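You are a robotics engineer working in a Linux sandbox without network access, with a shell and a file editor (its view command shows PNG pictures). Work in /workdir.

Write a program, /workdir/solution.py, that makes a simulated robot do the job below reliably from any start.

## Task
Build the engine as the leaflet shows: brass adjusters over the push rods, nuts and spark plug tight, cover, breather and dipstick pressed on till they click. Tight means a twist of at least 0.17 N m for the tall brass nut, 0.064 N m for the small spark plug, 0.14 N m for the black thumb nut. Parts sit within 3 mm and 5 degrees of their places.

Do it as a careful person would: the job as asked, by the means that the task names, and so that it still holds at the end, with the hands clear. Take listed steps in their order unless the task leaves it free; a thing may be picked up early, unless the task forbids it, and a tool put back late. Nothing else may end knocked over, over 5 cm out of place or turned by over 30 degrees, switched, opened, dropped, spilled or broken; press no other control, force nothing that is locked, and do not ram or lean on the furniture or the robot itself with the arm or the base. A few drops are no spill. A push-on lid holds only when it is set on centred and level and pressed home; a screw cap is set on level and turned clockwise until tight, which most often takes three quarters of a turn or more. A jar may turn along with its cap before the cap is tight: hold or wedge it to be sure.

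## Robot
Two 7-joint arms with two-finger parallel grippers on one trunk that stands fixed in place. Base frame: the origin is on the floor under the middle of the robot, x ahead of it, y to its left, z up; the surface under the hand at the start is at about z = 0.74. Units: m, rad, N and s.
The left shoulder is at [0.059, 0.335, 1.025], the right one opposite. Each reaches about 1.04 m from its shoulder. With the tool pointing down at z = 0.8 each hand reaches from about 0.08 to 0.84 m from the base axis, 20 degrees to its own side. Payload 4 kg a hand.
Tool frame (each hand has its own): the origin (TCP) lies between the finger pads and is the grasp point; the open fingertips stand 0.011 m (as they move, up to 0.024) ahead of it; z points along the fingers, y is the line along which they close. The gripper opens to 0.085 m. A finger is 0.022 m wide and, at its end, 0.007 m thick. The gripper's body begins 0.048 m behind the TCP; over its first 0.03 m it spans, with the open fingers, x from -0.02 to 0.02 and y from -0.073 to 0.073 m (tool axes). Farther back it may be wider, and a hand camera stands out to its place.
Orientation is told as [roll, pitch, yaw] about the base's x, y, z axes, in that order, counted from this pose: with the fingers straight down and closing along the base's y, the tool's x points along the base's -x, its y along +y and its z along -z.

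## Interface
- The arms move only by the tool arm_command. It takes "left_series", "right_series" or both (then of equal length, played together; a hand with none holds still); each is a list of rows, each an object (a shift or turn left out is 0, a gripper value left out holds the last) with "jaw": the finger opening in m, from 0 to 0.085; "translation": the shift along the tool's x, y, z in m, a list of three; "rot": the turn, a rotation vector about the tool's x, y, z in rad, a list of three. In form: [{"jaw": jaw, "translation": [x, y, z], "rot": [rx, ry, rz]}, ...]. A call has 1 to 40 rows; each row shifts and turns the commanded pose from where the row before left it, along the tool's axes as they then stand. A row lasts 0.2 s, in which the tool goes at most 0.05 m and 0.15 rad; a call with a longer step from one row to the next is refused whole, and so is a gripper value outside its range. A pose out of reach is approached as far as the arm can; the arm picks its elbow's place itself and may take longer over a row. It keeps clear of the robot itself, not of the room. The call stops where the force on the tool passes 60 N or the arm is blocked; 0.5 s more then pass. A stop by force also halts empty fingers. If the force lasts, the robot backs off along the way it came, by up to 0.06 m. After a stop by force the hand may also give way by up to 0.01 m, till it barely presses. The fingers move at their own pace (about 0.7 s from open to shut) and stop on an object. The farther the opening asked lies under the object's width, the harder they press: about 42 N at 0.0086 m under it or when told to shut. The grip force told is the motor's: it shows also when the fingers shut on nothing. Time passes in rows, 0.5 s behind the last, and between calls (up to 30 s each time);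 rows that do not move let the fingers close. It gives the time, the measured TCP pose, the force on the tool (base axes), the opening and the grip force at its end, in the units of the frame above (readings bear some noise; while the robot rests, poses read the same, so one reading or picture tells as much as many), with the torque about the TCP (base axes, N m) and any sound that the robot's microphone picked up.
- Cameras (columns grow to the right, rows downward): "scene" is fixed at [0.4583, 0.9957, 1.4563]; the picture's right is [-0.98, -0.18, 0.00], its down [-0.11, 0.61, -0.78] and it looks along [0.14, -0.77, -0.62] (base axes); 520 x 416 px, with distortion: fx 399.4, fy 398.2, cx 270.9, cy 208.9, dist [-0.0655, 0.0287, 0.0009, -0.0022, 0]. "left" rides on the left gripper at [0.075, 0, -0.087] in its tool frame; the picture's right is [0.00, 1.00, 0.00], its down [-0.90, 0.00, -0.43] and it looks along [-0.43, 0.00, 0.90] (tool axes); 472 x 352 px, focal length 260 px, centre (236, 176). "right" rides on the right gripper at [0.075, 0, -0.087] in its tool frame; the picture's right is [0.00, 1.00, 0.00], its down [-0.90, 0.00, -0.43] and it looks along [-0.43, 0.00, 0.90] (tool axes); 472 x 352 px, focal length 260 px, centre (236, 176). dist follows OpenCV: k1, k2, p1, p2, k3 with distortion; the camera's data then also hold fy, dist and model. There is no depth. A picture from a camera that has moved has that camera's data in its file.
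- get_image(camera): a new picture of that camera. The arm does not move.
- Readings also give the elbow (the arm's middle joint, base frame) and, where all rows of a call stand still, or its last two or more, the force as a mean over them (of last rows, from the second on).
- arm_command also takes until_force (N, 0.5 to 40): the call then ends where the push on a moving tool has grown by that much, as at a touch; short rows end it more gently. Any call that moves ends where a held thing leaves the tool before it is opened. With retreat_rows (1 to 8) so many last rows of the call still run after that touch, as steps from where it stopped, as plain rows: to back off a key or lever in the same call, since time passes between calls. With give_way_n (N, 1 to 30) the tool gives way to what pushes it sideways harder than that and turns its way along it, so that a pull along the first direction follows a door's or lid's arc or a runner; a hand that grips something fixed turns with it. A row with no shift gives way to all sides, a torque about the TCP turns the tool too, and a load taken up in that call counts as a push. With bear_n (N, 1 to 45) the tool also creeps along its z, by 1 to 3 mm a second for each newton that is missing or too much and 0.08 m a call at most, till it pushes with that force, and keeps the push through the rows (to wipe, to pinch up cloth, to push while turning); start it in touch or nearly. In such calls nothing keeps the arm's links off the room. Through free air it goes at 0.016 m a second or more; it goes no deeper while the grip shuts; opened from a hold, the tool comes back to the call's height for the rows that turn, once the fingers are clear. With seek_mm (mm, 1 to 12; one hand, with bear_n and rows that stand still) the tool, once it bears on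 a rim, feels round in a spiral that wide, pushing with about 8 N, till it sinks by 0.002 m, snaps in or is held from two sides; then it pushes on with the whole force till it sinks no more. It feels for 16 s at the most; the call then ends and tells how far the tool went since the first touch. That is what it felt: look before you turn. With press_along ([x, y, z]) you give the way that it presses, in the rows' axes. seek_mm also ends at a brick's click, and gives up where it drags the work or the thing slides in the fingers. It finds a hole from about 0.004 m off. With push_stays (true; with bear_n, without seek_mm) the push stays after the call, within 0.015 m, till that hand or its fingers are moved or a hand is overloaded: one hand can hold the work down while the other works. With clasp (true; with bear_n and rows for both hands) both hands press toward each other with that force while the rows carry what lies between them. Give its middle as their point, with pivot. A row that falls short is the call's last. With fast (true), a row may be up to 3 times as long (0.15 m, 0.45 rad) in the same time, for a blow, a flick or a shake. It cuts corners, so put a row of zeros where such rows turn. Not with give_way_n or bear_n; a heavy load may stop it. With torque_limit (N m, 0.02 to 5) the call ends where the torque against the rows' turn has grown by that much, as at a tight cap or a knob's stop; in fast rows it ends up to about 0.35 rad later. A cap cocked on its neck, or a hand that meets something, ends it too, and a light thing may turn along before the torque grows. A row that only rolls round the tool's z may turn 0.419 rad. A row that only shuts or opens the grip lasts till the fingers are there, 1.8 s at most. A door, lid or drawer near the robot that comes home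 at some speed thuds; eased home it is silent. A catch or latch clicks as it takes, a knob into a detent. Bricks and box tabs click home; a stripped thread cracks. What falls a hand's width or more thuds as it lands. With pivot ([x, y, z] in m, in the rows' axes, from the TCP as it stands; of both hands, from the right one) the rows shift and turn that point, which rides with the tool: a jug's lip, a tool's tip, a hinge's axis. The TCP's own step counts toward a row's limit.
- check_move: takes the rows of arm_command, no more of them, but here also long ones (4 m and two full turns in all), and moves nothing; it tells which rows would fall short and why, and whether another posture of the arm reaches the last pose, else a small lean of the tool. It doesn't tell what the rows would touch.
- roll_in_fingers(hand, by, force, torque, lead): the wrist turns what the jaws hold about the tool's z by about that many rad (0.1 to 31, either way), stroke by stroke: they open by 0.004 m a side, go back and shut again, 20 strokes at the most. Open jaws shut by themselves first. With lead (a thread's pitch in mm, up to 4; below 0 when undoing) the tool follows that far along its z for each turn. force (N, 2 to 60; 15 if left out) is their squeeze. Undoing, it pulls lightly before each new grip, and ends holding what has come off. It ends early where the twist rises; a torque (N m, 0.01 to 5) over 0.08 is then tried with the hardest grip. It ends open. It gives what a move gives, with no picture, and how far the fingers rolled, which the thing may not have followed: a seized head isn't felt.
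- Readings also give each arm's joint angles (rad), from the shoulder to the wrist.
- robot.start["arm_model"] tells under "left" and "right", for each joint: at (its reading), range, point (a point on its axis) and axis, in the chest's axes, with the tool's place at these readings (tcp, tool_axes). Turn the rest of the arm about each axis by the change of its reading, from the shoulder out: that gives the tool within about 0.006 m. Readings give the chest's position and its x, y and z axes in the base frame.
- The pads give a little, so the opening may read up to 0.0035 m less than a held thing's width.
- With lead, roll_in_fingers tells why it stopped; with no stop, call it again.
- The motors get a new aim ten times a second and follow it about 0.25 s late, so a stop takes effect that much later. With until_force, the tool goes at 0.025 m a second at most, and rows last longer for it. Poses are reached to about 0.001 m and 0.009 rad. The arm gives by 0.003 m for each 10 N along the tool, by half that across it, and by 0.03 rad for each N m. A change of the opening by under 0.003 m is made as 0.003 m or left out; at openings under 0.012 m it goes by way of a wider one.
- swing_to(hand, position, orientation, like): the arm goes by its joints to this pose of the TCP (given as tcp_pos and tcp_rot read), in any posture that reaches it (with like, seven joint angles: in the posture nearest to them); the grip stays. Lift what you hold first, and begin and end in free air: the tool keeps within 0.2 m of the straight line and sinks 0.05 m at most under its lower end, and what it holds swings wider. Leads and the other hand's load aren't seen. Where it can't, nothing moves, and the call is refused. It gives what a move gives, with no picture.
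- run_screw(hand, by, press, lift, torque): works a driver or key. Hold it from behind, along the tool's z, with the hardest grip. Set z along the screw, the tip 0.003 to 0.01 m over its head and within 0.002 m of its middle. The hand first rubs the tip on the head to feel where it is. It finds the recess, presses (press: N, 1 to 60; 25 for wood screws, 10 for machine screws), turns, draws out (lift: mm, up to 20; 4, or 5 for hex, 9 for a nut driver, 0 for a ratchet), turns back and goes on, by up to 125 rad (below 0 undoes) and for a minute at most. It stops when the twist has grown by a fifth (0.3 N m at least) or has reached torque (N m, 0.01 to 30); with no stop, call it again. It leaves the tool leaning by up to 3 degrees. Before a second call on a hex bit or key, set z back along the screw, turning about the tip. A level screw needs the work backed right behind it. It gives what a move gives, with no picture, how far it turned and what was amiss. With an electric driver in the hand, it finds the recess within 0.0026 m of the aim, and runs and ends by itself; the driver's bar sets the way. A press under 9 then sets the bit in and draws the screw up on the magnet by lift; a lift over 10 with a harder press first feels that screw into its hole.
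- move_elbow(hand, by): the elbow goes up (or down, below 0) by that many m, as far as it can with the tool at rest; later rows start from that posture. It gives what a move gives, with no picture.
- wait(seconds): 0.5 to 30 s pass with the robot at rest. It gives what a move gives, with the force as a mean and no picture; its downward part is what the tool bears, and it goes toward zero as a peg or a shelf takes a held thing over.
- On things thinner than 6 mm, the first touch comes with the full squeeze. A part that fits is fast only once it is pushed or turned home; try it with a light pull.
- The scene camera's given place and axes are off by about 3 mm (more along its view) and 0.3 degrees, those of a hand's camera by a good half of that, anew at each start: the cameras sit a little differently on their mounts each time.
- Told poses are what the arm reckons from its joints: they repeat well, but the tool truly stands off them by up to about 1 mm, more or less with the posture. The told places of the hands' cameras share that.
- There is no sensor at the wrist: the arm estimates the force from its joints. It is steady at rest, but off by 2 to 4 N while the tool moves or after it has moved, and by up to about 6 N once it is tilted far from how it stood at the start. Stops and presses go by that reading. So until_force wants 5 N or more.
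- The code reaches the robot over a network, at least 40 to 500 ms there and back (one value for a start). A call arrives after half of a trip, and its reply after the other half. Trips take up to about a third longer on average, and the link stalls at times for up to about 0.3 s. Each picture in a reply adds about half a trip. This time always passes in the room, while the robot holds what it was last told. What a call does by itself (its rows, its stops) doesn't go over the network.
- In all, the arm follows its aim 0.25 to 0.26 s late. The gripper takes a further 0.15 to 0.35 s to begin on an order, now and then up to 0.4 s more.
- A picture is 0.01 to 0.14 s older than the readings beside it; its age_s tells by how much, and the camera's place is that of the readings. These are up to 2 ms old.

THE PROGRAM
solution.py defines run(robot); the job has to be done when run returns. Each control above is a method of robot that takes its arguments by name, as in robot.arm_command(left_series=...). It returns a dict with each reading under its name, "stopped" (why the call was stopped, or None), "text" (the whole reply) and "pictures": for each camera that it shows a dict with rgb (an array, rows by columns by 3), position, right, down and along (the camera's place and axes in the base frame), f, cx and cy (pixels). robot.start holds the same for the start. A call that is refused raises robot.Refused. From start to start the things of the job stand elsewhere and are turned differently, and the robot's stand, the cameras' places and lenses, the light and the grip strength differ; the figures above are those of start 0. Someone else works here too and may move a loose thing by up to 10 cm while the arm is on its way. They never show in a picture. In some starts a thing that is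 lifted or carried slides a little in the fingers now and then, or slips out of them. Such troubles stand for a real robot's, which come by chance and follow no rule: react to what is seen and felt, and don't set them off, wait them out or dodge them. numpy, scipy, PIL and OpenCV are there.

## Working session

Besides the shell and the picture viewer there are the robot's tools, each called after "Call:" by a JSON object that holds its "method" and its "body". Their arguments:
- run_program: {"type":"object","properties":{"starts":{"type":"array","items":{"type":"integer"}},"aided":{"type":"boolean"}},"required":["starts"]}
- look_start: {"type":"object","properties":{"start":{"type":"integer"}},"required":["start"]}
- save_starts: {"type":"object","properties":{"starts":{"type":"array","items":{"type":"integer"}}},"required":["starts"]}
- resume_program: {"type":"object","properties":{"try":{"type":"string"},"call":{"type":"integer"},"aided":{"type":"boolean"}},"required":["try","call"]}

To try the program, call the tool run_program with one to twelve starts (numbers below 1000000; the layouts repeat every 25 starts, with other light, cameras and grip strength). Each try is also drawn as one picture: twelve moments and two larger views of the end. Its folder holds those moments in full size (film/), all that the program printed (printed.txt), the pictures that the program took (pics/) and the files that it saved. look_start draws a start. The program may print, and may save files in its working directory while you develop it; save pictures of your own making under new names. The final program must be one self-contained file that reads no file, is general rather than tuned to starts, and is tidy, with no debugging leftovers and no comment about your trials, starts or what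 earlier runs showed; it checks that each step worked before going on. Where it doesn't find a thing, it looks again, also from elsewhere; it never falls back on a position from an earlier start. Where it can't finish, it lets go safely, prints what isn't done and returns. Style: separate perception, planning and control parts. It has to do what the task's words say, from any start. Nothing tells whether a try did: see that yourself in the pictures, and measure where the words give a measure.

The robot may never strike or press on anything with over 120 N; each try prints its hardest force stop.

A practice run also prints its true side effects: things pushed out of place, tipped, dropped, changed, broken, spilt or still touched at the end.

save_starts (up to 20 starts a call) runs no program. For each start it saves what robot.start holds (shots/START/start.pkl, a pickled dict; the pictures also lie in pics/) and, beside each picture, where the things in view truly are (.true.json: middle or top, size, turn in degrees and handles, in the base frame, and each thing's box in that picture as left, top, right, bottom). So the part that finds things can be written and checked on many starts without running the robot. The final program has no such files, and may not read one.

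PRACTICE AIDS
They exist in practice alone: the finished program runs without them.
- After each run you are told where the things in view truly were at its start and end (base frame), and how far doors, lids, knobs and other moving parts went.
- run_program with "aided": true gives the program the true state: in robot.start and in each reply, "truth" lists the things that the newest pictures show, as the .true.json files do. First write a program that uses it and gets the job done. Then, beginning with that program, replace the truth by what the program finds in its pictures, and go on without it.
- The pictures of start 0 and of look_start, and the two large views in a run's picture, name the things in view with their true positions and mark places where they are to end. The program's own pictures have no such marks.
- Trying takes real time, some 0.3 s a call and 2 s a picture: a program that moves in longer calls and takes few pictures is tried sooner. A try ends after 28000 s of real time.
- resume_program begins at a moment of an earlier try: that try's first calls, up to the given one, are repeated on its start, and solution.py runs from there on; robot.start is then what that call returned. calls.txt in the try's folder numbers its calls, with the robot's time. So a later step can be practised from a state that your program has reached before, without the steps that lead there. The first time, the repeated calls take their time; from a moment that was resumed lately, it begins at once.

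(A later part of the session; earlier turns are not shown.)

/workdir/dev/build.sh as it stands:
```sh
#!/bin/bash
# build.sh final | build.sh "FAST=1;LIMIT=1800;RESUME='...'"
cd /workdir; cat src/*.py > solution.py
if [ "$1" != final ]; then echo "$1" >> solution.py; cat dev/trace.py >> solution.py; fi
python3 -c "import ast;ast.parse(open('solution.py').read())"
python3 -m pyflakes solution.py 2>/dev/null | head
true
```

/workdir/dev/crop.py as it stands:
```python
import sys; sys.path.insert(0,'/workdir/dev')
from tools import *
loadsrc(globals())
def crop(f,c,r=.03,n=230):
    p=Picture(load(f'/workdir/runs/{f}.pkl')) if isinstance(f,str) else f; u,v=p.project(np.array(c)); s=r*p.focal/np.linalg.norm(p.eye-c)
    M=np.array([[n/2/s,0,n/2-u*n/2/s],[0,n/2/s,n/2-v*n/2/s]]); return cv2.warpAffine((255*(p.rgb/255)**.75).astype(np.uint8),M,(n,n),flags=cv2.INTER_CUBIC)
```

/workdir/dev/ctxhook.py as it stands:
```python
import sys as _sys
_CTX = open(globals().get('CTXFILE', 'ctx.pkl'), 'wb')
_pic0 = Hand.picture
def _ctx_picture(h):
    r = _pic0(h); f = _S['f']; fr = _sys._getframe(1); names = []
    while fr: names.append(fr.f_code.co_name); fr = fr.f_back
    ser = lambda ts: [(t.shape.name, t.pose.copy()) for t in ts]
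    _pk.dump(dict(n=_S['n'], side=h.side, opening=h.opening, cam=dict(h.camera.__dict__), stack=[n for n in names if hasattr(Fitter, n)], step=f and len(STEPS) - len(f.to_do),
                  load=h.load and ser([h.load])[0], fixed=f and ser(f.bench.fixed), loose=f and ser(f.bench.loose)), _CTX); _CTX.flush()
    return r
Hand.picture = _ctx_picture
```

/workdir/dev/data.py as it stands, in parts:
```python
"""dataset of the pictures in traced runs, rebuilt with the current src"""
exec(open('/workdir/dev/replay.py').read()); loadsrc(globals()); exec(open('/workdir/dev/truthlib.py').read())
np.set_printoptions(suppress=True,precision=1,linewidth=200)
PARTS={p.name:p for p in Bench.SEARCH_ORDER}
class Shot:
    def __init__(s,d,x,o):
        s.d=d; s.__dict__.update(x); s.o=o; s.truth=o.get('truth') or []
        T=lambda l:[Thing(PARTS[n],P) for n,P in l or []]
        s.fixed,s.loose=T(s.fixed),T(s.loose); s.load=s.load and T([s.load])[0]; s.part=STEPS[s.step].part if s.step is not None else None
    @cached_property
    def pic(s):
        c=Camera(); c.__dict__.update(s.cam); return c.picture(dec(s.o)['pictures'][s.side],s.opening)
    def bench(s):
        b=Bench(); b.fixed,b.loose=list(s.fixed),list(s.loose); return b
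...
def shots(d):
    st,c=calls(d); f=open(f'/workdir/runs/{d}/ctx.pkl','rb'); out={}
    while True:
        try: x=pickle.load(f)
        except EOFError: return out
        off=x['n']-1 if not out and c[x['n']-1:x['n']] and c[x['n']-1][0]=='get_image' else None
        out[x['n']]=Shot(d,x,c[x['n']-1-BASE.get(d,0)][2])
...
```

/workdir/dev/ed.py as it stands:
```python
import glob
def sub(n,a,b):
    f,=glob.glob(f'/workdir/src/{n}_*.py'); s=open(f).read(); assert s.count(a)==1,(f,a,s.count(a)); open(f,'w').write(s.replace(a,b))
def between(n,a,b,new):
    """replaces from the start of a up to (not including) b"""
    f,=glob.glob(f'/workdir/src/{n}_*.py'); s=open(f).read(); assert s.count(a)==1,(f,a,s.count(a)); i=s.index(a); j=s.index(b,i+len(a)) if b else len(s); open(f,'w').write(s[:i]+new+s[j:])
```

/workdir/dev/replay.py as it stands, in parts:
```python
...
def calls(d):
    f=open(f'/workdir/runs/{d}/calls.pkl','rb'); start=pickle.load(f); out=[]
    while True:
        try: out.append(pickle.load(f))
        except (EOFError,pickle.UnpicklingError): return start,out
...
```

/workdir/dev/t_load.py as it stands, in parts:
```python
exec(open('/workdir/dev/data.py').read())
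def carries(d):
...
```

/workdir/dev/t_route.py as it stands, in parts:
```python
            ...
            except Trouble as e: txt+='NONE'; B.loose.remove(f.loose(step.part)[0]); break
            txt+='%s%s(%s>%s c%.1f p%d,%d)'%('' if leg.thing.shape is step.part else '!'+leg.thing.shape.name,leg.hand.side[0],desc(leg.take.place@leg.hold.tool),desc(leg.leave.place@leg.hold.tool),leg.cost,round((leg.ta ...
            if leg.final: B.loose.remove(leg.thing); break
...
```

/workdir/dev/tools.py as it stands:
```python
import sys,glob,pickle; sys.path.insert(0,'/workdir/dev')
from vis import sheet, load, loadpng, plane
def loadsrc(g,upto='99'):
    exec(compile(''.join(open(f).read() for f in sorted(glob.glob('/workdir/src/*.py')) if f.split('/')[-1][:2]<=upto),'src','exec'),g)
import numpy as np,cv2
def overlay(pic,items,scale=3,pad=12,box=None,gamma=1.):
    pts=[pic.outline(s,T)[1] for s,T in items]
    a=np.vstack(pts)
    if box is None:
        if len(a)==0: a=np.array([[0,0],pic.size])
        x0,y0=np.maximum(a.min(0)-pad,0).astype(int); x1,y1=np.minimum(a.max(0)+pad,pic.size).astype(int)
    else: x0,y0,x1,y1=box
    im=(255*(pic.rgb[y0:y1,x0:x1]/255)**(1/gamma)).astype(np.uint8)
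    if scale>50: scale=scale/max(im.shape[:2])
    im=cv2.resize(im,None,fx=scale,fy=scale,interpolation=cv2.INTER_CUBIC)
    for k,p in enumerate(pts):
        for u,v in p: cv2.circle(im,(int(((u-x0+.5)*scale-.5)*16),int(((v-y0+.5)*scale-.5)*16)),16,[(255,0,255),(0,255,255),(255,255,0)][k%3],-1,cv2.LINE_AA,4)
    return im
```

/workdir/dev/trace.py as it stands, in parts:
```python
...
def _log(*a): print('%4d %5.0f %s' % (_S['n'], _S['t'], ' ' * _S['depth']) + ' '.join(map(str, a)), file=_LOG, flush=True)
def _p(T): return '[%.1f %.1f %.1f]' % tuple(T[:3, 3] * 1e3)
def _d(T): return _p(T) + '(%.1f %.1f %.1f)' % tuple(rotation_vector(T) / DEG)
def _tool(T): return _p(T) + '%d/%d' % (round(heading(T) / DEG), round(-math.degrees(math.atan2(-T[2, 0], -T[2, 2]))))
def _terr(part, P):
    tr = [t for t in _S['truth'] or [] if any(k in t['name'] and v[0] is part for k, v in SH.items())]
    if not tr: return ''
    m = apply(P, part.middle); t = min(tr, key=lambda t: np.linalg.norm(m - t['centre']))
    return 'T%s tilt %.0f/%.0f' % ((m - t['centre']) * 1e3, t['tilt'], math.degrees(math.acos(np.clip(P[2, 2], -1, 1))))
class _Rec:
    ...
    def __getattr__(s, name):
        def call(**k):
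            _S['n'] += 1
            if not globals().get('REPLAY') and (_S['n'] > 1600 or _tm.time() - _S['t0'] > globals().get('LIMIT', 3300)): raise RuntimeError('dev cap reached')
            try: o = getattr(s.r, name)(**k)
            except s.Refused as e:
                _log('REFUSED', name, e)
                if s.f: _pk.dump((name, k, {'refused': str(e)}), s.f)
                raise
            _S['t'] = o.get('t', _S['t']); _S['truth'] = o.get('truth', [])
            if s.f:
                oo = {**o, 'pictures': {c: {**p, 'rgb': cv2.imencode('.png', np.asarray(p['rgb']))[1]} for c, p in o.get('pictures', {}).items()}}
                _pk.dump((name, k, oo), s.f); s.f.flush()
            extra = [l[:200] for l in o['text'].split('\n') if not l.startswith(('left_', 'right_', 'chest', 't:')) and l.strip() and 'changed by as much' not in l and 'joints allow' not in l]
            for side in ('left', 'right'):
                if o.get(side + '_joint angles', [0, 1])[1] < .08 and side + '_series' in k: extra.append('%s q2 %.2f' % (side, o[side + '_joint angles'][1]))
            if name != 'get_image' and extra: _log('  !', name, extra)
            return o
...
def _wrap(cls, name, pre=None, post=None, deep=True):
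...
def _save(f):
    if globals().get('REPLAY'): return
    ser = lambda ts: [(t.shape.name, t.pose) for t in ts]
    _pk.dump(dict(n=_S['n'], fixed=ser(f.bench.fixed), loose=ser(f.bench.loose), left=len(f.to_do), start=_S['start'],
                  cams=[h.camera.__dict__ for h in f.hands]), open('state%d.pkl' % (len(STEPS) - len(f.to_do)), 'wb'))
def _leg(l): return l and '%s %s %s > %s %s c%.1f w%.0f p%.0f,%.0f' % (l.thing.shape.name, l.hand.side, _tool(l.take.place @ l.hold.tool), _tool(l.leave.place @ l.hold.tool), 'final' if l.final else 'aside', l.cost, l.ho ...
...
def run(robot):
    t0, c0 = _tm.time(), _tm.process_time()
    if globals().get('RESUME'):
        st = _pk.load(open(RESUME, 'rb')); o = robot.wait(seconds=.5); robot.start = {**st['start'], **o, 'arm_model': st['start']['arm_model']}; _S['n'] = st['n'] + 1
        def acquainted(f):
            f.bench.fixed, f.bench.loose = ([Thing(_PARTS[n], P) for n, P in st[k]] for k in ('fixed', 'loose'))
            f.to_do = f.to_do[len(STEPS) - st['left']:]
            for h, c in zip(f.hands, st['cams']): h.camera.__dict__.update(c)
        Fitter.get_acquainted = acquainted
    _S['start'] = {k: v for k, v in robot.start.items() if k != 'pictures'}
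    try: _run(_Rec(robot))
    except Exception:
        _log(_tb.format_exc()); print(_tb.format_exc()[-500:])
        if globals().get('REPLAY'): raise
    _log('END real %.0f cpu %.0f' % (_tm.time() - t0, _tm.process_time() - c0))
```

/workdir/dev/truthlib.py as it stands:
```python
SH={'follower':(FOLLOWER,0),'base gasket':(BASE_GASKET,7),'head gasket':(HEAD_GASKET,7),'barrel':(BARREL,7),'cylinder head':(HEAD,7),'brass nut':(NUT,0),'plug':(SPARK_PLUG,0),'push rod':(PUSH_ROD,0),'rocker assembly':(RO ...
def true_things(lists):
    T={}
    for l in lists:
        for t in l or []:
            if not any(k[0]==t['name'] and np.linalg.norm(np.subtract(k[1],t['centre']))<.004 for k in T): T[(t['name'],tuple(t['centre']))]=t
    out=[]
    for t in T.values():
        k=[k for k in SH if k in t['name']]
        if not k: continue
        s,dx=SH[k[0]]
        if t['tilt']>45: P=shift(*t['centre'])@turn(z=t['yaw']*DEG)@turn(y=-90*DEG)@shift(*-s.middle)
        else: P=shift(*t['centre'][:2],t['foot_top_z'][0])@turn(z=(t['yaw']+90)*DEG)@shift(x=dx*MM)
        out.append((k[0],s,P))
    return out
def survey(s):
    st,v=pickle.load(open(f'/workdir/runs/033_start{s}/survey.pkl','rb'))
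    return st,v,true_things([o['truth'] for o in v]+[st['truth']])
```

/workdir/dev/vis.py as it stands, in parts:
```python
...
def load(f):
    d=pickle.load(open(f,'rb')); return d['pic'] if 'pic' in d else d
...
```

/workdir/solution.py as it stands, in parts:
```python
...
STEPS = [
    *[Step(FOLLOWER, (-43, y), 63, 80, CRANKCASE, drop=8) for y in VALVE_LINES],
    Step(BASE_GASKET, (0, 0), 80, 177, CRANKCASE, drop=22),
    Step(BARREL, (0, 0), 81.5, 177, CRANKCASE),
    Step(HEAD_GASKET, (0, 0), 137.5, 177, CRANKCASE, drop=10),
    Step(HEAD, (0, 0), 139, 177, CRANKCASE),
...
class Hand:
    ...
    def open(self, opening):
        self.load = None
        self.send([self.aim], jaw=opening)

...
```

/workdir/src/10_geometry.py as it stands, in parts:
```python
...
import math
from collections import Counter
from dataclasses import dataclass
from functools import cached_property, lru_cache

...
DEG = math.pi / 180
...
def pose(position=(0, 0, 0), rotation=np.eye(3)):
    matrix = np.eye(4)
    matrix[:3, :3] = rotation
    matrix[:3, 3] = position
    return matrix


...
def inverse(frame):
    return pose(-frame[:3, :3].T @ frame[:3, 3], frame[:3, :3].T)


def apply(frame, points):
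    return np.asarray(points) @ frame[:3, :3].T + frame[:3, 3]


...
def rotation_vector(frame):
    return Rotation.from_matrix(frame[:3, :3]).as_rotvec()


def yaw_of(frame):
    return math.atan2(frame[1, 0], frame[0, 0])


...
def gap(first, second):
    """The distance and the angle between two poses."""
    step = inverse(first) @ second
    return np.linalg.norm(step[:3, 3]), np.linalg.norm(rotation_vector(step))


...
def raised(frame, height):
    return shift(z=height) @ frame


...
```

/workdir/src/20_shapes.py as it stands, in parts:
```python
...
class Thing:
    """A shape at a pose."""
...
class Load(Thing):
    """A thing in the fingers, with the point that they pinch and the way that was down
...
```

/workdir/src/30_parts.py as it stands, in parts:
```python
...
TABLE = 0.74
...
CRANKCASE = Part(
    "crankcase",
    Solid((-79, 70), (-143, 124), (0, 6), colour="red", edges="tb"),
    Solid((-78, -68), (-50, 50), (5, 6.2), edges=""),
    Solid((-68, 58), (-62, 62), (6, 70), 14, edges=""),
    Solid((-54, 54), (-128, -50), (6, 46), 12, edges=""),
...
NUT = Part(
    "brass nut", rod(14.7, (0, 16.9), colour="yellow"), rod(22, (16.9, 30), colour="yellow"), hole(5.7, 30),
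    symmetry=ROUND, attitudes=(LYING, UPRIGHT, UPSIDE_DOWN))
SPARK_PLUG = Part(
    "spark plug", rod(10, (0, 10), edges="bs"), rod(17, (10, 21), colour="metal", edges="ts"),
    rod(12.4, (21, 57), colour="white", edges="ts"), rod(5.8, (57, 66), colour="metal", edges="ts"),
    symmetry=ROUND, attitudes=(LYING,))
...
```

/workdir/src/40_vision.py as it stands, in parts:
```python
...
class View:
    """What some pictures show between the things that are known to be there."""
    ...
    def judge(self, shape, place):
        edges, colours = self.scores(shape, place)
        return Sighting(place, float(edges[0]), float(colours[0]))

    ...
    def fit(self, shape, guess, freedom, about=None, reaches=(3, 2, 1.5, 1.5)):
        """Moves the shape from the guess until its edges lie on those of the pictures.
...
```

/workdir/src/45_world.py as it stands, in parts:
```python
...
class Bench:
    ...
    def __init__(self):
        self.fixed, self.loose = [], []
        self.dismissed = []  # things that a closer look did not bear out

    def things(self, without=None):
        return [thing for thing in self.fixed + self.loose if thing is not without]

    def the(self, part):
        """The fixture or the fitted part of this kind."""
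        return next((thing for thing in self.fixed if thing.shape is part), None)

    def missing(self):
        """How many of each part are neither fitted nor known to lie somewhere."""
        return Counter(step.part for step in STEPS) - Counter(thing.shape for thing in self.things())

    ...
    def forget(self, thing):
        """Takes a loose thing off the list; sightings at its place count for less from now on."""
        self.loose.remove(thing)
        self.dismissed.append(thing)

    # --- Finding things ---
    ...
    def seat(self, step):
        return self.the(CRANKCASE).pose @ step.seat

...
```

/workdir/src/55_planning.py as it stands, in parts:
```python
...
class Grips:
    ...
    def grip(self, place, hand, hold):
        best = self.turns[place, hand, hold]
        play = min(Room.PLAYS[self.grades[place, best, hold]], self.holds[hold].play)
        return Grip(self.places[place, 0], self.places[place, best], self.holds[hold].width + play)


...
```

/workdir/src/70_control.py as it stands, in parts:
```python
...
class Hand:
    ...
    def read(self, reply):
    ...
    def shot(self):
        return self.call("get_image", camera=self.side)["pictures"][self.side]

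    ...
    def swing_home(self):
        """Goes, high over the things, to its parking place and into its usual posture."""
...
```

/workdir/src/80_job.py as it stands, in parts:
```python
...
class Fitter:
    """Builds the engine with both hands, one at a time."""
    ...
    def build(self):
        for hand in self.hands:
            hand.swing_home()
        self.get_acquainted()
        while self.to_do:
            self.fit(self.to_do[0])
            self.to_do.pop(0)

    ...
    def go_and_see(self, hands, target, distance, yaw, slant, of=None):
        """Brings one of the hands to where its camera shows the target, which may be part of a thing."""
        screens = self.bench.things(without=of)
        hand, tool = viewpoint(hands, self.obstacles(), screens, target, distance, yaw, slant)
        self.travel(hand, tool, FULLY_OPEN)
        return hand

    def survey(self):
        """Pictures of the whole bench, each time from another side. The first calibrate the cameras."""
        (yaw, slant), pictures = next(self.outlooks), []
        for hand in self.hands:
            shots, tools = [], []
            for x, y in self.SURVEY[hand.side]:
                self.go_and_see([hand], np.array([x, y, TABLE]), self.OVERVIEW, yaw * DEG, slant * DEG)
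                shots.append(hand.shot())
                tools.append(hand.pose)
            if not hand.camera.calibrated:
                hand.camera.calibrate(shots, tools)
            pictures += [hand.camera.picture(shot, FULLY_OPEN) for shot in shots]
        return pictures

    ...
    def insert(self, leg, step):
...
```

```bash
cd /workdir; python3 - <<'EOF'
import sys; sys.path.insert(0,'/workdir/dev')
from replay import *
st,c=calls('035_start0')
for n in (137,138,139,176,177,178):
    name,k,o=c[n-1]; print(n,name,o.get('t'),o.get('right_grip_width'),o.get('right_grasp_force'),o.get('right_tcp_pos'),o.get('stopped'))
from ed import *
sub(45,"        self.dismissed.append(thing)\n","        self.dismissed.append(Thing(thing.shape, thing.pose))\n")
sub(45,"self.dismissed = []  # things that a closer look did not bear out","self.dismissed = []  # where things have been taken from, or were not borne out")
sub(10,"from collections import Counter\n","from collections import Counter\nfrom contextlib import suppress\n")
sub(80,"""            hand.swing_home()
        self.get""","""            with suppress(Trouble):
                hand.swing_home()
        self.get""")
sub(80,"""                self.go_and_see([hand], np.array([x, y, TABLE]), self.OVERVIEW, yaw * DEG, slant * DEG)
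                shots.append(hand.shot())
                tools.append(hand.pose)
            if not hand.camera.calibrated:""","""                with suppress(Trouble):
                    self.go_and_see([hand], np.array([x, y, TABLE]), self.OVERVIEW, yaw * DEG, slant * DEG)
                    shots.append(hand.shot())
                    tools.append(hand.pose)
            if shots and not hand.camera.calibrated:""")
EOF
cat > dev/hooks.py <<'EOF'
def _fit(f, step): _save(f); _S['f'] = f; return '===== %d %s' % (len(STEPS) - len(f.to_do), step.part.name)
_wrap(Fitter, 'fit', _fit)
_wrap(Fitter, 'get_acquainted', None, lambda r, b, f: '; '.join('%s %s' % (t.shape.name, _p(t.pose)) for t in f.bench.things()) + ' engine ' + _d(f.bench.the(CRANKCASE).pose) + ' missing ' + str([p.name for p in f.bench.missing()]))
_wrap(Fitter, 'survey', lambda f: '')
_wrap(Fitter, 'take_stock', lambda f, pics, around, spans: '%s %s' % (around * 1e3, [p.name for p in f.bench.missing()]))
_wrap(Bench, 'search', lambda b, *a: set(b.things()), lambda r, old, b, *a: '; '.join('%s %s tilt %.0f %s' % (t.shape.name, _p(t.pose), math.degrees(math.acos(np.clip(t.pose[2, 2], -1, 1))), _terr(t.shape, t.pose)) for t in b.things() if t not in old and old), deep=False)
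_wrap(Fitter, 'choose', None, lambda r, *a: _leg(r))
_wrap(Fitter, 'pick_up', lambda f, leg, *a: _leg(leg))
_wrap(Fitter, 'set_down', lambda f, leg, grip: _d(grip.resting))
_wrap(Fitter, 'insert', lambda *a: '')
_wrap(Fitter, 'carry'); _wrap(Fitter, 'look_for'); _wrap(Fitter, 'fasten'); _wrap(Fitter, '_fly')
_wrap(Fitter, 'is_in_place', None, lambda r, *a: str(r))
_wrap(Fitter, 'screw_on', lambda *a: '')
_wrap(Fitter, 'press_on', lambda *a: '')
_wrap(Fitter, 'come_over', lambda f, h, tool, *a: h.side + _tool(tool))
_wrap(Hand, 'swing_home', lambda h: h.side)
_wrap(Bench, 'review', lambda b, t, *a, **k: t.pose.copy(), lambda r, old, b, t, pics, *a, **k: (not r or gap(old, t.pose)[0] > 2e-3 or _S['f'] and t.shape is _S['f'].to_do[0].part) and '%s %s moved %s %.0fdeg score %.2f %s' % (t.shape.name, r, (t.middle - apply(old, t.shape.middle)) * 1e3, gap(old, t.pose)[1] / DEG, View(pics, b.things(t)).judge(t.shape, t.pose).score, _terr(t.shape, t.pose)))
_wrap(Bench, 'refine', lambda b, t, *a: t.pose.copy(), lambda r, old, b, t, *a: '%s by %s %s' % (t.shape.name, (t.pose - old)[:3, 3] * 1e3, _terr(t.shape, t.pose)))
_wrap(Bench, 'drift', None, lambda r, _, b, host, *a: '%s %s %.2fdeg' % (host.name, (r @ b.the(host).pose - b.the(host).pose)[:3, 3] * 1e3, yaw_of(r) / DEG))
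_wrap(Bench, 'sight_at', None, lambda r, _, b, part, places, *a: '%s %.2f (%.2f/%.2f) off %s %s' % (part.name, r.score, r.edges, r.colours, _d(inverse(min(places, key=lambda P: P[2, 3])) @ r.pose), _terr(part, r.pose)))
_wrap(globals(), 'sight_load', None, lambda r, _, pic, load: '%.2f/%.2f mid %s turn %s %s' % (r.edges, r.colours, (apply(r.pose, load.shape.middle) - load.middle) * 1e3, rotation_vector(r.pose @ inverse(load.pose)) / DEG, _terr(load.shape, pic.gripper.pose @ r.pose)))
_wrap(Hand, 'grasp', None, lambda r, _, h, part, hold, tool: 'w %.1f off %s' % (h.opening * 1e3, _d(inverse(tool) @ h.pose)))
_wrap(Hand, 'ease_in', lambda h, mouth, bottom, push: 'mouth %s bottom %.1f' % (_tool(mouth), bottom * 1e3), lambda r, _, h, mouth, bottom, push: 'at %s rel bottom %.1f' % ((h.pose - mouth)[:2, 3] * 1e3, (h.height - bottom) * 1e3))
_wrap(Hand, '_feel_for_hole', lambda h, centre, *a: 'first %s' % ((h.pose - centre)[:3, 3] * 1e3))
_wrap(Hand, '_tap', None, lambda r, _, h, centre, spot, rim: '%s z-rim %.1f' % ((h.pose - centre)[:2, 3] * 1e3, (h.height - rim) * 1e3))
_wrap(Hand, 'screw', None, lambda r, _, h, *a: '%s %s' % (r, _p(h.pose)))
if globals().get('FAST'):
    _fa = Fitter.fasten
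    def _fasten(f, step):
        if step.part is NUT or step.part is SPARK_PLUG and FAST == 1: f.bench.fixed.append(Thing(step.part, raised(f.bench.seat(step), step.travel)))
        else: _fa(f, step)
    Fitter.fasten = _fasten
if globals().get('DROPS'): exec(open('/workdir/dev/drops.py').read())
if not globals().get('REPLAY'): exec(open('/workdir/dev/ctxhook.py').read())
EOF
python3 - <<'EOF'
s=open('/workdir/dev/trace.py').read()
s=s.replace("if name != 'get_image' and extra: _log('  !', name, extra)","if name == 'move_elbow': extra.append('by %.2f' % k['by'])\n            if name != 'get_image' and extra and extra != ['every row is in reach']: _log('  !', name, extra)")
s=s.replace("        Fitter.get_acquainted = acquainted","        Fitter.build = lambda f: (acquainted(f), [(f.fit(f.to_do[0]), f.to_do.pop(0)) for _ in list(f.to_do)])")
s=s.replace("_S['n'] > 1600","_S['n'] > 2500")
open('/workdir/dev/trace.py','w').write(s)
s=open('/workdir/dev/ctxhook.py').read()
s=s.replace("load=h.load and ser([h.load])[0]","load=h.load and (*ser([h.load])[0], h.load.pinch, h.load.down)").replace("step=f and len(STEPS) - len(f.to_do)","step=f and min(len(STEPS) - len(f.to_do), len(STEPS) - 1)")
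open('/workdir/dev/ctxhook.py','w').write(s)
s=open('/workdir/dev/data.py').read()
s=s.replace("s.load=s.load and T([s.load])[0]","s.load=s.load and (Load(PARTS[s.load[0]],*s.load[1:]) if len(s.load)>2 else T([s.load])[0])")
open('/workdir/dev/data.py','w').write(s)
EOF
dev/build.sh "FAST=2;LIMIT=2400"; cat dev/t_plan.py | cut -c1-250
```

```text
137 arm_command 336.3 0.0163 0.0 [0.4195, -0.6798, 0.9995] None
138 get_image None None None None None
139 arm_command 342.4 0.0163 0.0 [0.4195, -0.6798, 0.9995] None
176 arm_command 420.2 0.0278 0.0 [0.4201, -0.6799, 1.0007] None
177 arm_command 427.9 0.0278 0.1 [0.4203, -0.6797, 1.0009] None
178 get_image None None None None None
exec(open('/workdir/dev/crop.py').read()); exec(open('/workdir/dev/truthlib.py').read())
import time
np.set_printoptions(suppress=True,linewidth=200,precision=2)
class R: pass
def seen(s):
    st,v,truth=survey(s); r=R(); r.start=st; f=Fitter(r); pics=[]
    for h in f.hands:
        vs=[o for o in v if o['side']==h.side]; h.camera.calibrate([o['pic'] for o in vs],[o['T'] for o in vs]); pics+=[h.camera.picture(o['pic'],.085) for o in vs]
    return f,pics,truth
def err(part,P,truth):
    tr=[Q for _,sh,Q in truth if sh is part]
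    return min([(np.linalg.norm(apply(Q,part.middle)-apply(P,part.middle))*1e3,np.degrees(np.arccos(np.clip(Q[:3,2]@P[:3,2],-1,1)) if part.symmetry==ROUND else abs(wrap(yaw_of(Q)-yaw_of(P),2*np.pi/part.symmetry)))) for Q in tr]) if tr else None
if __name__=='__main__':
  for s in map(int,sys.argv[1:]):
    f,pics,truth=seen(s); t0=time.time(); f.bench.search(pics); out=[]
    for t in f.bench.things():
        e=err(t.shape,t.pose,truth); sc=View(pics,f.bench.things(t)).best_for(t.shape,t.pose).judge(t.shape,t.pose)
        if sc.score<.58 or e and (e[0]>3 or e[1]>8): out.append('%s %.2f/%.2f %s'%(t.shape.name,sc.edges,sc.colours,'%.0fmm %.0fdeg'%e if e else ''))
    print(s,'%.0fs'%(time.time()-t0),'missing',[p.name for p in f.bench.missing()],'|','; '.join(out),flush=True)
    pickle.dump([(t.shape.name,t.pose) for t in f.bench.things()],open(f'/tmp/bench{s}.pkl','wb'))
```

```bash
cd /workdir; python3 - <<'EOF'
import sys; sys.path.insert(0,'/workdir/dev')
from replay import *
st,c=calls('035_start0')
for n in (170,172,173,211,212):
    name,k,o=c[n-1]; print(n,name,o.get('t'),o.get('right_grip_width'),o.get('right_grasp_force'),o.get('right_tcp_pos'),o.get('stopped'))
EOF
sed -i "s/^class R: pass/class R: Refused=KeyError/" dev/t_plan.py
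(python3 dev/t_plan.py 100 101 102 103 104 105 > /tmp/p1.txt 2>&1 &) ; python3 dev/t_plan.py 106 107 108 109 110 111 > /tmp/p2.txt 2>&1; sleep 5; cat /tmp/p1.txt /tmp/p2.txt | cut -c1-260
```

```text
170 arm_command 408.0 0.0218 37.2 [0.5893, -0.2367, 0.8383] None
172 arm_command 410.3 0.0126 0.0 [0.5881, -0.1133, 0.9033] stopped in row 7 (right hand): the held thing left the tool; the commanded pose is now the measured one
173 arm_command 411.6 0.0126 0.1 [0.5879, -0.113, 0.9237] None
211 arm_command 499.6 0.0118 0.2 [0.5922, -0.1741, 0.9038] stopped in row 11 (right hand): the held thing left the tool; the commanded pose is now the measured one
212 arm_command 500.9 0.0118 0.0 [0.5921, -0.1739, 0.9238] None
100 52s missing [] | brass nut 0.27/0.98 1mm 2deg; cam follower 0.37/0.75 1mm 0deg
101 53s missing [] | brass nut 0.31/0.98 2mm 2deg; brass nut 0.33/0.89 1mm 2deg; cam follower 0.26/1.00 2mm 0deg
102 49s missing [] | 
103 50s missing [] | brass nut 0.30/0.98 1mm 0deg; brass nut 0.32/0.92 0mm 2deg; rocker 0.43/0.75 1mm 2deg
104 51s missing [] | gasket rest 0.43/0.71 ; push rod 0.32/1.00 2mm 0deg; brass nut 0.37/0.84 1mm 1deg; brass nut 0.32/0.95 2mm 3deg; rocker 0.38/0.87 1mm 0deg; cam follower 0.33/0.99 1mm 0deg
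106 52s missing [] | brass nut 0.25/0.94 1mm 1deg; cam follower 0.29/0.97 157mm 0deg
107 50s missing [] | brass nut 0.37/0.90 1mm 2deg; rocker 0.41/0.78 0mm 1deg
108 48s missing [] | 
109 48s missing [] | brass nut 0.31/0.96 2mm 1deg; cam follower 0.33/1.00 0mm 0deg
110 47s missing [] | brass nut 0.32/0.97 1mm 0deg; brass nut 0.32/0.93 1mm 2deg
111 52s missing [] | gasket rest 0.37/0.90 ; push rod 0.28/1.00 1mm 0deg; push rod 0.27/1.00 1mm 0deg; brass nut 0.33/0.84 2mm 136deg; cam follower 0.34/0.98 0mm 0deg
```

```bash
cd /workdir; cat /tmp/p1.txt | tail -1 | cut -c1-250; sed -i "s/'%s%s(%s>%s c%.1f p%d,%d)'/'%s%s(%s>%s c%.1f p%d,%d)'/" dev/t_route.py; python3 dev/t_route.py 106 107 2>&1 | cut -c1-1100; dev/build.sh "FAST=2;LIMIT=2700"
```

```text
105 48s missing [] | rocker 0.42/0.78 1mm 1deg
106 15s foll:l(14/14>179/14 c1.9 p14,14) foll:l(180/29>-150/29 c7.7 p5,5) gask:l(89/0>89/0 c0.6 p6,6) barr:r(-135/0>-90/0 c0.7 p6,6) gask:l(87/0>89/0 c0.6 p6,6) head:l(-53/0>0/0 c0.5 p14,14) nut:r(-17/-30>-75/59 c4.1 p14,14) sl150/0 z17 nut:l(174/15>0/15 c6.2 p14,14)r(0/-45>-60/45 c3.2 p14,14) sr-135/0 z17 nut:r(-20/-30>-75/59 c6.6 p5,14) sl135/0 z17 nut:l(-172/-15>59/-15 c8.5 p14,14)l(-120/-45>74/45 c3.4 p14,14) sl135/0 z17 plug:r(89/14>-90/14 c0.6 p14,14) sl135/0 z41 rod:r(-45/0>0/0 c1.0 p14,9) rod:r(-45/0>0/0 c1.0 p14,9) rock:r(-5/0>0/0 c2.0 p14,9) nut:l(0/0>14/0 c0.3 p14,14) sr-135/0 z3 cove:r(-45/0>0/0 c0.5 p14,14) pr0/0 dips:r(-125/29>-30/29 c7.8 p14,14)r(-30/-30>-60/59 c4.1 p14,14) pl29/0 brea:r(90/14>-30/14 c0.5 p14,14) pr135/0
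107 14s foll:r(-45/29>-179/29 c1.9 p14,14) foll:r(150/14>-164/14 c4.6 p14,5) gask:l(-87/0>-89/0 c1.3 p6,6) barr:l(126/0>-89/0 c0.6 p6,6) gask:l(84/0>90/0 c0.6 p6,6) head:l(66/0>-179/0 c2.3 p14,14) nut:l(-10/45>-74/-45 c4.6 p14,14) sl150/0 z17 nut:r(60/-14>-59/75 c5.1 p14,14) sr-135/0 z17 nut:r(-81/0>0/0 c6.0 p14,14)r(0/-45>-74/45 c3.2 p14,14) sl135/0 z17 nut:r(-158/15>0/15 c6.3 p14,14)l(0/-45>75/45 c3.2 p14,14) sl150/0 z17 plug:r(104/14>-119/14 c0.7 p14,14) sl150/0 z41 rod:r(-75/14>165/14 c1.4 p14,9) rod:r(-45/0>0/0 c1.3 p14,9) rock:r(-25/14>-179/14 c1.9 p14,9) nut:l(105/14>30/14 c0.5 p14,14) sl135/0 z3 cove:r(83/14>-179/14 c0.7 p14,14) pl14/0 dips:r(-96/-30>-59/59 c4.2 p14,14) pl29/0 brea:r(-30/14>-44/14 c0.4 p14,14) pr135/0
```

Call:
{"method": "run_program", "body": {"starts": [0,106,107,111], "aided": true}}

```text
start 0: the program ran to its end; ended at 1011 s after 456 calls; force stops 0; side effects: none; picture: runs/037_start0/film.png
truly, at the start (base frame, m): cam follower middle [0.645, -0.145, 0.754], turned 8.0 degrees; push rod middle [0.7, -0.241, 0.791], turned -90.0 degrees; push rod middle [0.7, -0.283, 0.791], turned -90.0 degrees; yellow base gasket middle [0.696, 0.338, 0.753], turned -87.0 degrees; cylinder barrel middle [0.387, 0.252, 0.768], turned 81.0 degrees; copper head gasket middle [0.702, 0.474, 0.753], turned -94.0 degrees; finned cylinder head middle [0.385, 0.512, 0.774], turned 133.0 degrees; rocker assembly middle [0.574, -0.331, 0.756], turned -54.0 degrees; tall brass nut middle [0.588, -0.218, 0.751], turned 94.0 degrees; tall brass nut middle [0.744, -0.042, 0.751], turned -145.0 degrees; tall brass nut middle [0.636, -0.405, 0.751], turned -138.0 degrees; tall brass nut middle [0.738, 0.092, 0.751], turned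 -175.0 degrees; small spark plug middle [0.7, -0.199, 0.78], turned -90.0 degrees; black thumb nut middle [0.715, 0.002, 0.747], turned -7.0 degrees; red rocker cover middle [0.836, -0.054, 0.762], turned 60.0 degrees; blue breather middle [0.414, -0.179, 0.754], turned -19.0 degrees
truly, at the end (base frame, m): push rod middle [0.7, -0.241, 0.791], turned -90.0 degrees; push rod middle [0.7, -0.283, 0.791], turned -90.0 degrees; yellow base gasket middle [0.563, 0.1, 0.821], turned -90.0 degrees; cylinder barrel middle [0.563, 0.1, 0.849], turned -90.0 degrees; copper head gasket middle [0.563, 0.101, 0.878], turned -90.0 degrees; finned cylinder head middle [0.562, 0.1, 0.913], turned -90.0 degrees; rocker assembly middle [0.574, -0.331, 0.756], turned -54.0 degrees; tall brass nut middle [0.6, 0.14, 0.926], turned 149.0 degrees; tall brass nut middle [0.4, 0.001, 0.751], turned -60.0 degrees; tall brass nut middle [0.54, 0.06, 0.926], turned -75.0 degrees; tall brass nut middle [0.702, 0.07, 0.751], turned -63.0 degrees; small spark plug middle [0.7, -0.199, 0.78], turned -90.0 degrees; black thumb nut middle [0.715, 0.002, 0.747], turned -7.0 degrees; red rocker cover middle [0.836, -0.054, 0.762], turned 60.0 degrees; blue breather middle [0.414, -0.179, 0.754], turned -19.0 degrees; yellow dipstick middle [0.562, -0.1, 0.749], turned -22.0 degrees
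barrel: the barrel slipped out
brass nut: the fingers did not close on the brass nut as they should
brass nut: the brass nut slipped out
brass nut: the brass nut is not where it was
brass nut: the brass nut is not where it was
brass nut: the brass nut is not where it was
brass nut: the brass nut is not where it was
brass nut: the brass nut is not where it was
brass nut: the brass nut is not where it was
brass nut: the brass nut is not where it was
brass nut: the brass nut is not where it was
brass nut: the brass nut is not where it was
brass nut: the brass nut is not where it was
brass nut: the brass nut is not where it was
brass nut: the brass nut is not where it was
Stopped: the brass nut could not be fitted. Not done: brass nut, brass nut, spark plug, push rod, push rod, rocker, thumb nut, rocker cover, dipstick, breather.

start 106: the program ran to its end; ended at 220 s after 89 calls; force stops 0; side effects: none; picture: runs/037_start106/film.png
truly, at the start (base frame, m): cam follower middle [0.322, -0.261, 0.754], turned 35.0 degrees; push rod middle [0.7, -0.291, 0.791], turned -90.0 degrees; cam follower middle [0.616, -0.084, 0.76], turned 108.0 degrees; push rod middle [0.7, -0.333, 0.791], turned -90.0 degrees; yellow base gasket middle [0.697, 0.279, 0.753], turned -90.0 degrees; cylinder barrel middle [0.35, 0.166, 0.768], turned -135.0 degrees; copper head gasket middle [0.7, 0.418, 0.753], turned -93.0 degrees; finned cylinder head middle [0.4, 0.503, 0.774], turned -144.0 degrees; rocker assembly middle [0.526, -0.25, 0.756], turned -96.0 degrees; tall brass nut middle [0.728, -0.006, 0.751], turned 175.0 degrees; tall brass nut middle [0.799, -0.397, 0.751], turned -20.0 degrees; tall brass nut middle [0.662, 0.124, 0.751], turned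 7.0 degrees; tall brass nut middle [0.789, -0.117, 0.751], turned -17.0 degrees; small spark plug middle [0.7, -0.249, 0.78], turned -90.0 degrees; black thumb nut middle [0.507, -0.179, 0.747], turned 175.0 degrees; red rocker cover middle [0.375, -0.116, 0.762], turned 45.0 degrees
truly, at the end (base frame, m): yellow base gasket middle [0.697, 0.279, 0.753], turned -90.0 degrees; cylinder barrel middle [0.35, 0.166, 0.768], turned -135.0 degrees; copper head gasket middle [0.7, 0.418, 0.753], turned -93.0 degrees; finned cylinder head middle [0.4, 0.503, 0.774], turned -144.0 degrees; rocker assembly middle [0.526, -0.25, 0.756], turned -96.0 degrees; tall brass nut middle [0.728, -0.006, 0.751], turned 175.0 degrees; tall brass nut middle [0.662, 0.124, 0.751], turned 7.0 degrees; black thumb nut middle [0.507, -0.179, 0.747], turned 175.0 degrees; red rocker cover middle [0.375, -0.116, 0.762], turned 45.0 degrees
cam follower: the fingers met something at the cam follower
cam follower: there is no room to grip the cam follower
cam follower: no cam follower is in sight and within reach
cam follower: no cam follower is in sight and within reach
cam follower: no cam follower is in sight and within reach
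cam follower: no cam follower is in sight and within reach
cam follower: no cam follower is in sight and within reach
cam follower: no cam follower is in sight and within reach
cam follower: no cam follower is in sight and within reach
cam follower: no cam follower is in sight and within reach
cam follower: no cam follower is in sight and within reach
cam follower: no cam follower is in sight and within reach
cam follower: no cam follower is in sight and within reach
cam follower: no cam follower is in sight and within reach
cam follower: no cam follower is in sight and within reach
Stopped: the cam follower could not be fitted. Not done: cam follower, base gasket, barrel, head gasket, cylinder head, brass nut, brass nut, brass nut, brass nut, spark plug, push rod, push rod, rocker, thumb nut, rocker cover, dipstick, breather.

start 107: the program ran to its end; ended at 1710 s after 639 calls; force stops 0; side effects: none; picture: runs/037_start107/film.png
truly, at the start (base frame, m): cam follower middle [0.804, -0.272, 0.754], turned 62.0 degrees; push rod middle [0.7, -0.241, 0.791], turned -90.0 degrees; cam follower middle [0.523, -0.248, 0.754], turned -83.0 degrees; push rod middle [0.7, -0.283, 0.791], turned -90.0 degrees; yellow base gasket middle [0.7, 0.332, 0.753], turned -88.0 degrees; cylinder barrel middle [0.531, 0.346, 0.768], turned 126.0 degrees; copper head gasket middle [0.698, 0.472, 0.753], turned -95.0 degrees; finned cylinder head middle [0.347, 0.384, 0.774], turned 156.0 degrees; rocker assembly middle [0.471, -0.018, 0.756], turned 65.0 degrees; tall brass nut middle [0.596, -0.179, 0.751], turned 61.0 degrees; tall brass nut middle [0.593, -0.435, 0.751], turned -81.0 degrees; tall brass nut middle [0.368, -0.042, 0.751],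 turned 168.0 degrees; tall brass nut middle [0.728, -0.019, 0.751], turned -157.0 degrees; small spark plug middle [0.7, -0.199, 0.78], turned -90.0 degrees; black thumb nut middle [0.723, 0.079, 0.747], turned -130.0 degrees; red rocker cover middle [0.539, -0.362, 0.762], turned 174.0 degrees
truly, at the end (base frame, m): yellow base gasket middle [0.563, 0.1, 0.821], turned -90.0 degrees; cylinder barrel middle [0.563, 0.1, 0.849], turned -90.0 degrees; finned cylinder head middle [0.563, 0.1, 0.913], turned -89.0 degrees; tall brass nut middle [0.6, 0.06, 0.926], turned -90.0 degrees; tall brass nut middle [0.6, 0.14, 0.926], turned 105.0 degrees; small spark plug middle [0.6, 0.101, 0.927], turned -45.0 degrees; red rocker cover middle [0.547, 0.1, 0.935], turned 91.0 degrees; blue breather middle [0.6, -0.008, 0.824], turned 134.0 degrees; yellow dipstick middle [0.538, -0.008, 0.823], turned -76.0 degrees
brass nut: the brass nut is not where it was
brass nut: the brass nut is not where it was
brass nut: the brass nut is not where it was
brass nut: the brass nut is not where it was
brass nut: the brass nut is not where it was

start 111: the program ran to its end; ended at 839 s after 371 calls; force stops 0; side effects: none; picture: runs/037_start111/film.png
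truly, at the start (base frame, m): cam follower middle [0.751, 0.214, 0.754], turned -99.0 degrees; push rod middle [0.7, -0.141, 0.791], turned -90.0 degrees; cam follower middle [0.511, -0.174, 0.754], turned 78.0 degrees; push rod middle [0.7, -0.183, 0.791], turned -90.0 degrees; yellow base gasket middle [0.7, 0.432, 0.753], turned -88.0 degrees; cylinder barrel middle [0.385, 0.371, 0.768], turned 118.0 degrees; copper head gasket middle [0.7, 0.568, 0.753], turned -93.0 degrees; finned cylinder head middle [0.483, 0.608, 0.774], turned 63.0 degrees; rocker assembly middle [0.606, -0.031, 0.756], turned 96.0 degrees; tall brass nut middle [0.707, 0.194, 0.751], turned 95.0 degrees; tall brass nut middle [0.644, -0.306, 0.751], turned -162.0 degrees; tall brass nut middle [0.712, 0.137, 0.751], turned 52.0 degrees; tall brass nut middle [0.483, 0.134, 0.752], turned 168.0 degrees; small spark plug middle [0.7, -0.099, 0.78], turned -90.0 degrees; black thumb nut middle [0.479, -0.273, 0.747], turned 22.0 degrees; red rocker cover middle [0.88, -0.069, 0.762], turned -39.0 degrees
truly, at the end (base frame, m): push rod middle [0.7, -0.141, 0.791], turned -90.0 degrees; yellow base gasket middle [0.563, 0.2, 0.821], turned -90.0 degrees; cylinder barrel middle [0.563, 0.2, 0.849], turned -90.0 degrees; copper head gasket middle [0.563, 0.2, 0.878], turned -90.0 degrees; finned cylinder head middle [0.564, 0.2, 0.913], turned -91.0 degrees; rocker assembly middle [0.606, -0.031, 0.756], turned 96.0 degrees; tall brass nut middle [0.6, 0.16, 0.926], turned 179.0 degrees; tall brass nut middle [0.54, 0.16, 0.926], turned -75.0 degrees; tall brass nut middle [0.6, 0.24, 0.926], turned 90.0 degrees; tall brass nut middle [0.54, 0.24, 0.926], turned -75.0 degrees; small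 spark plug middle [0.601, 0.2, 0.927], turned -90.0 degrees; red rocker cover middle [0.88, -0.069, 0.762], turned -39.0 degrees; yellow dipstick middle [0.596, -0.17, 0.749], turned 143.0 degrees
push rod: the push rod is not where it was
push rod: the push rod is not where it was
push rod: there is no room to grip the push rod
push rod: no push rod is in sight and within reach
push rod: no push rod is in sight and within reach
push rod: no push rod is in sight and within reach
push rod: no push rod is in sight and within reach
push rod: no push rod is in sight and within reach
push rod: no push rod is in sight and within reach
push rod: no push rod is in sight and within reach
push rod: no push rod is in sight and within reach
push rod: no push rod is in sight and within reach
push rod: no push rod is in sight and within reach
push rod: no push rod is in sight and within reach
Stopped: the push rod could not be fitted. Not done: push rod, rocker, thumb nut, rocker cover, dipstick, breather.
```

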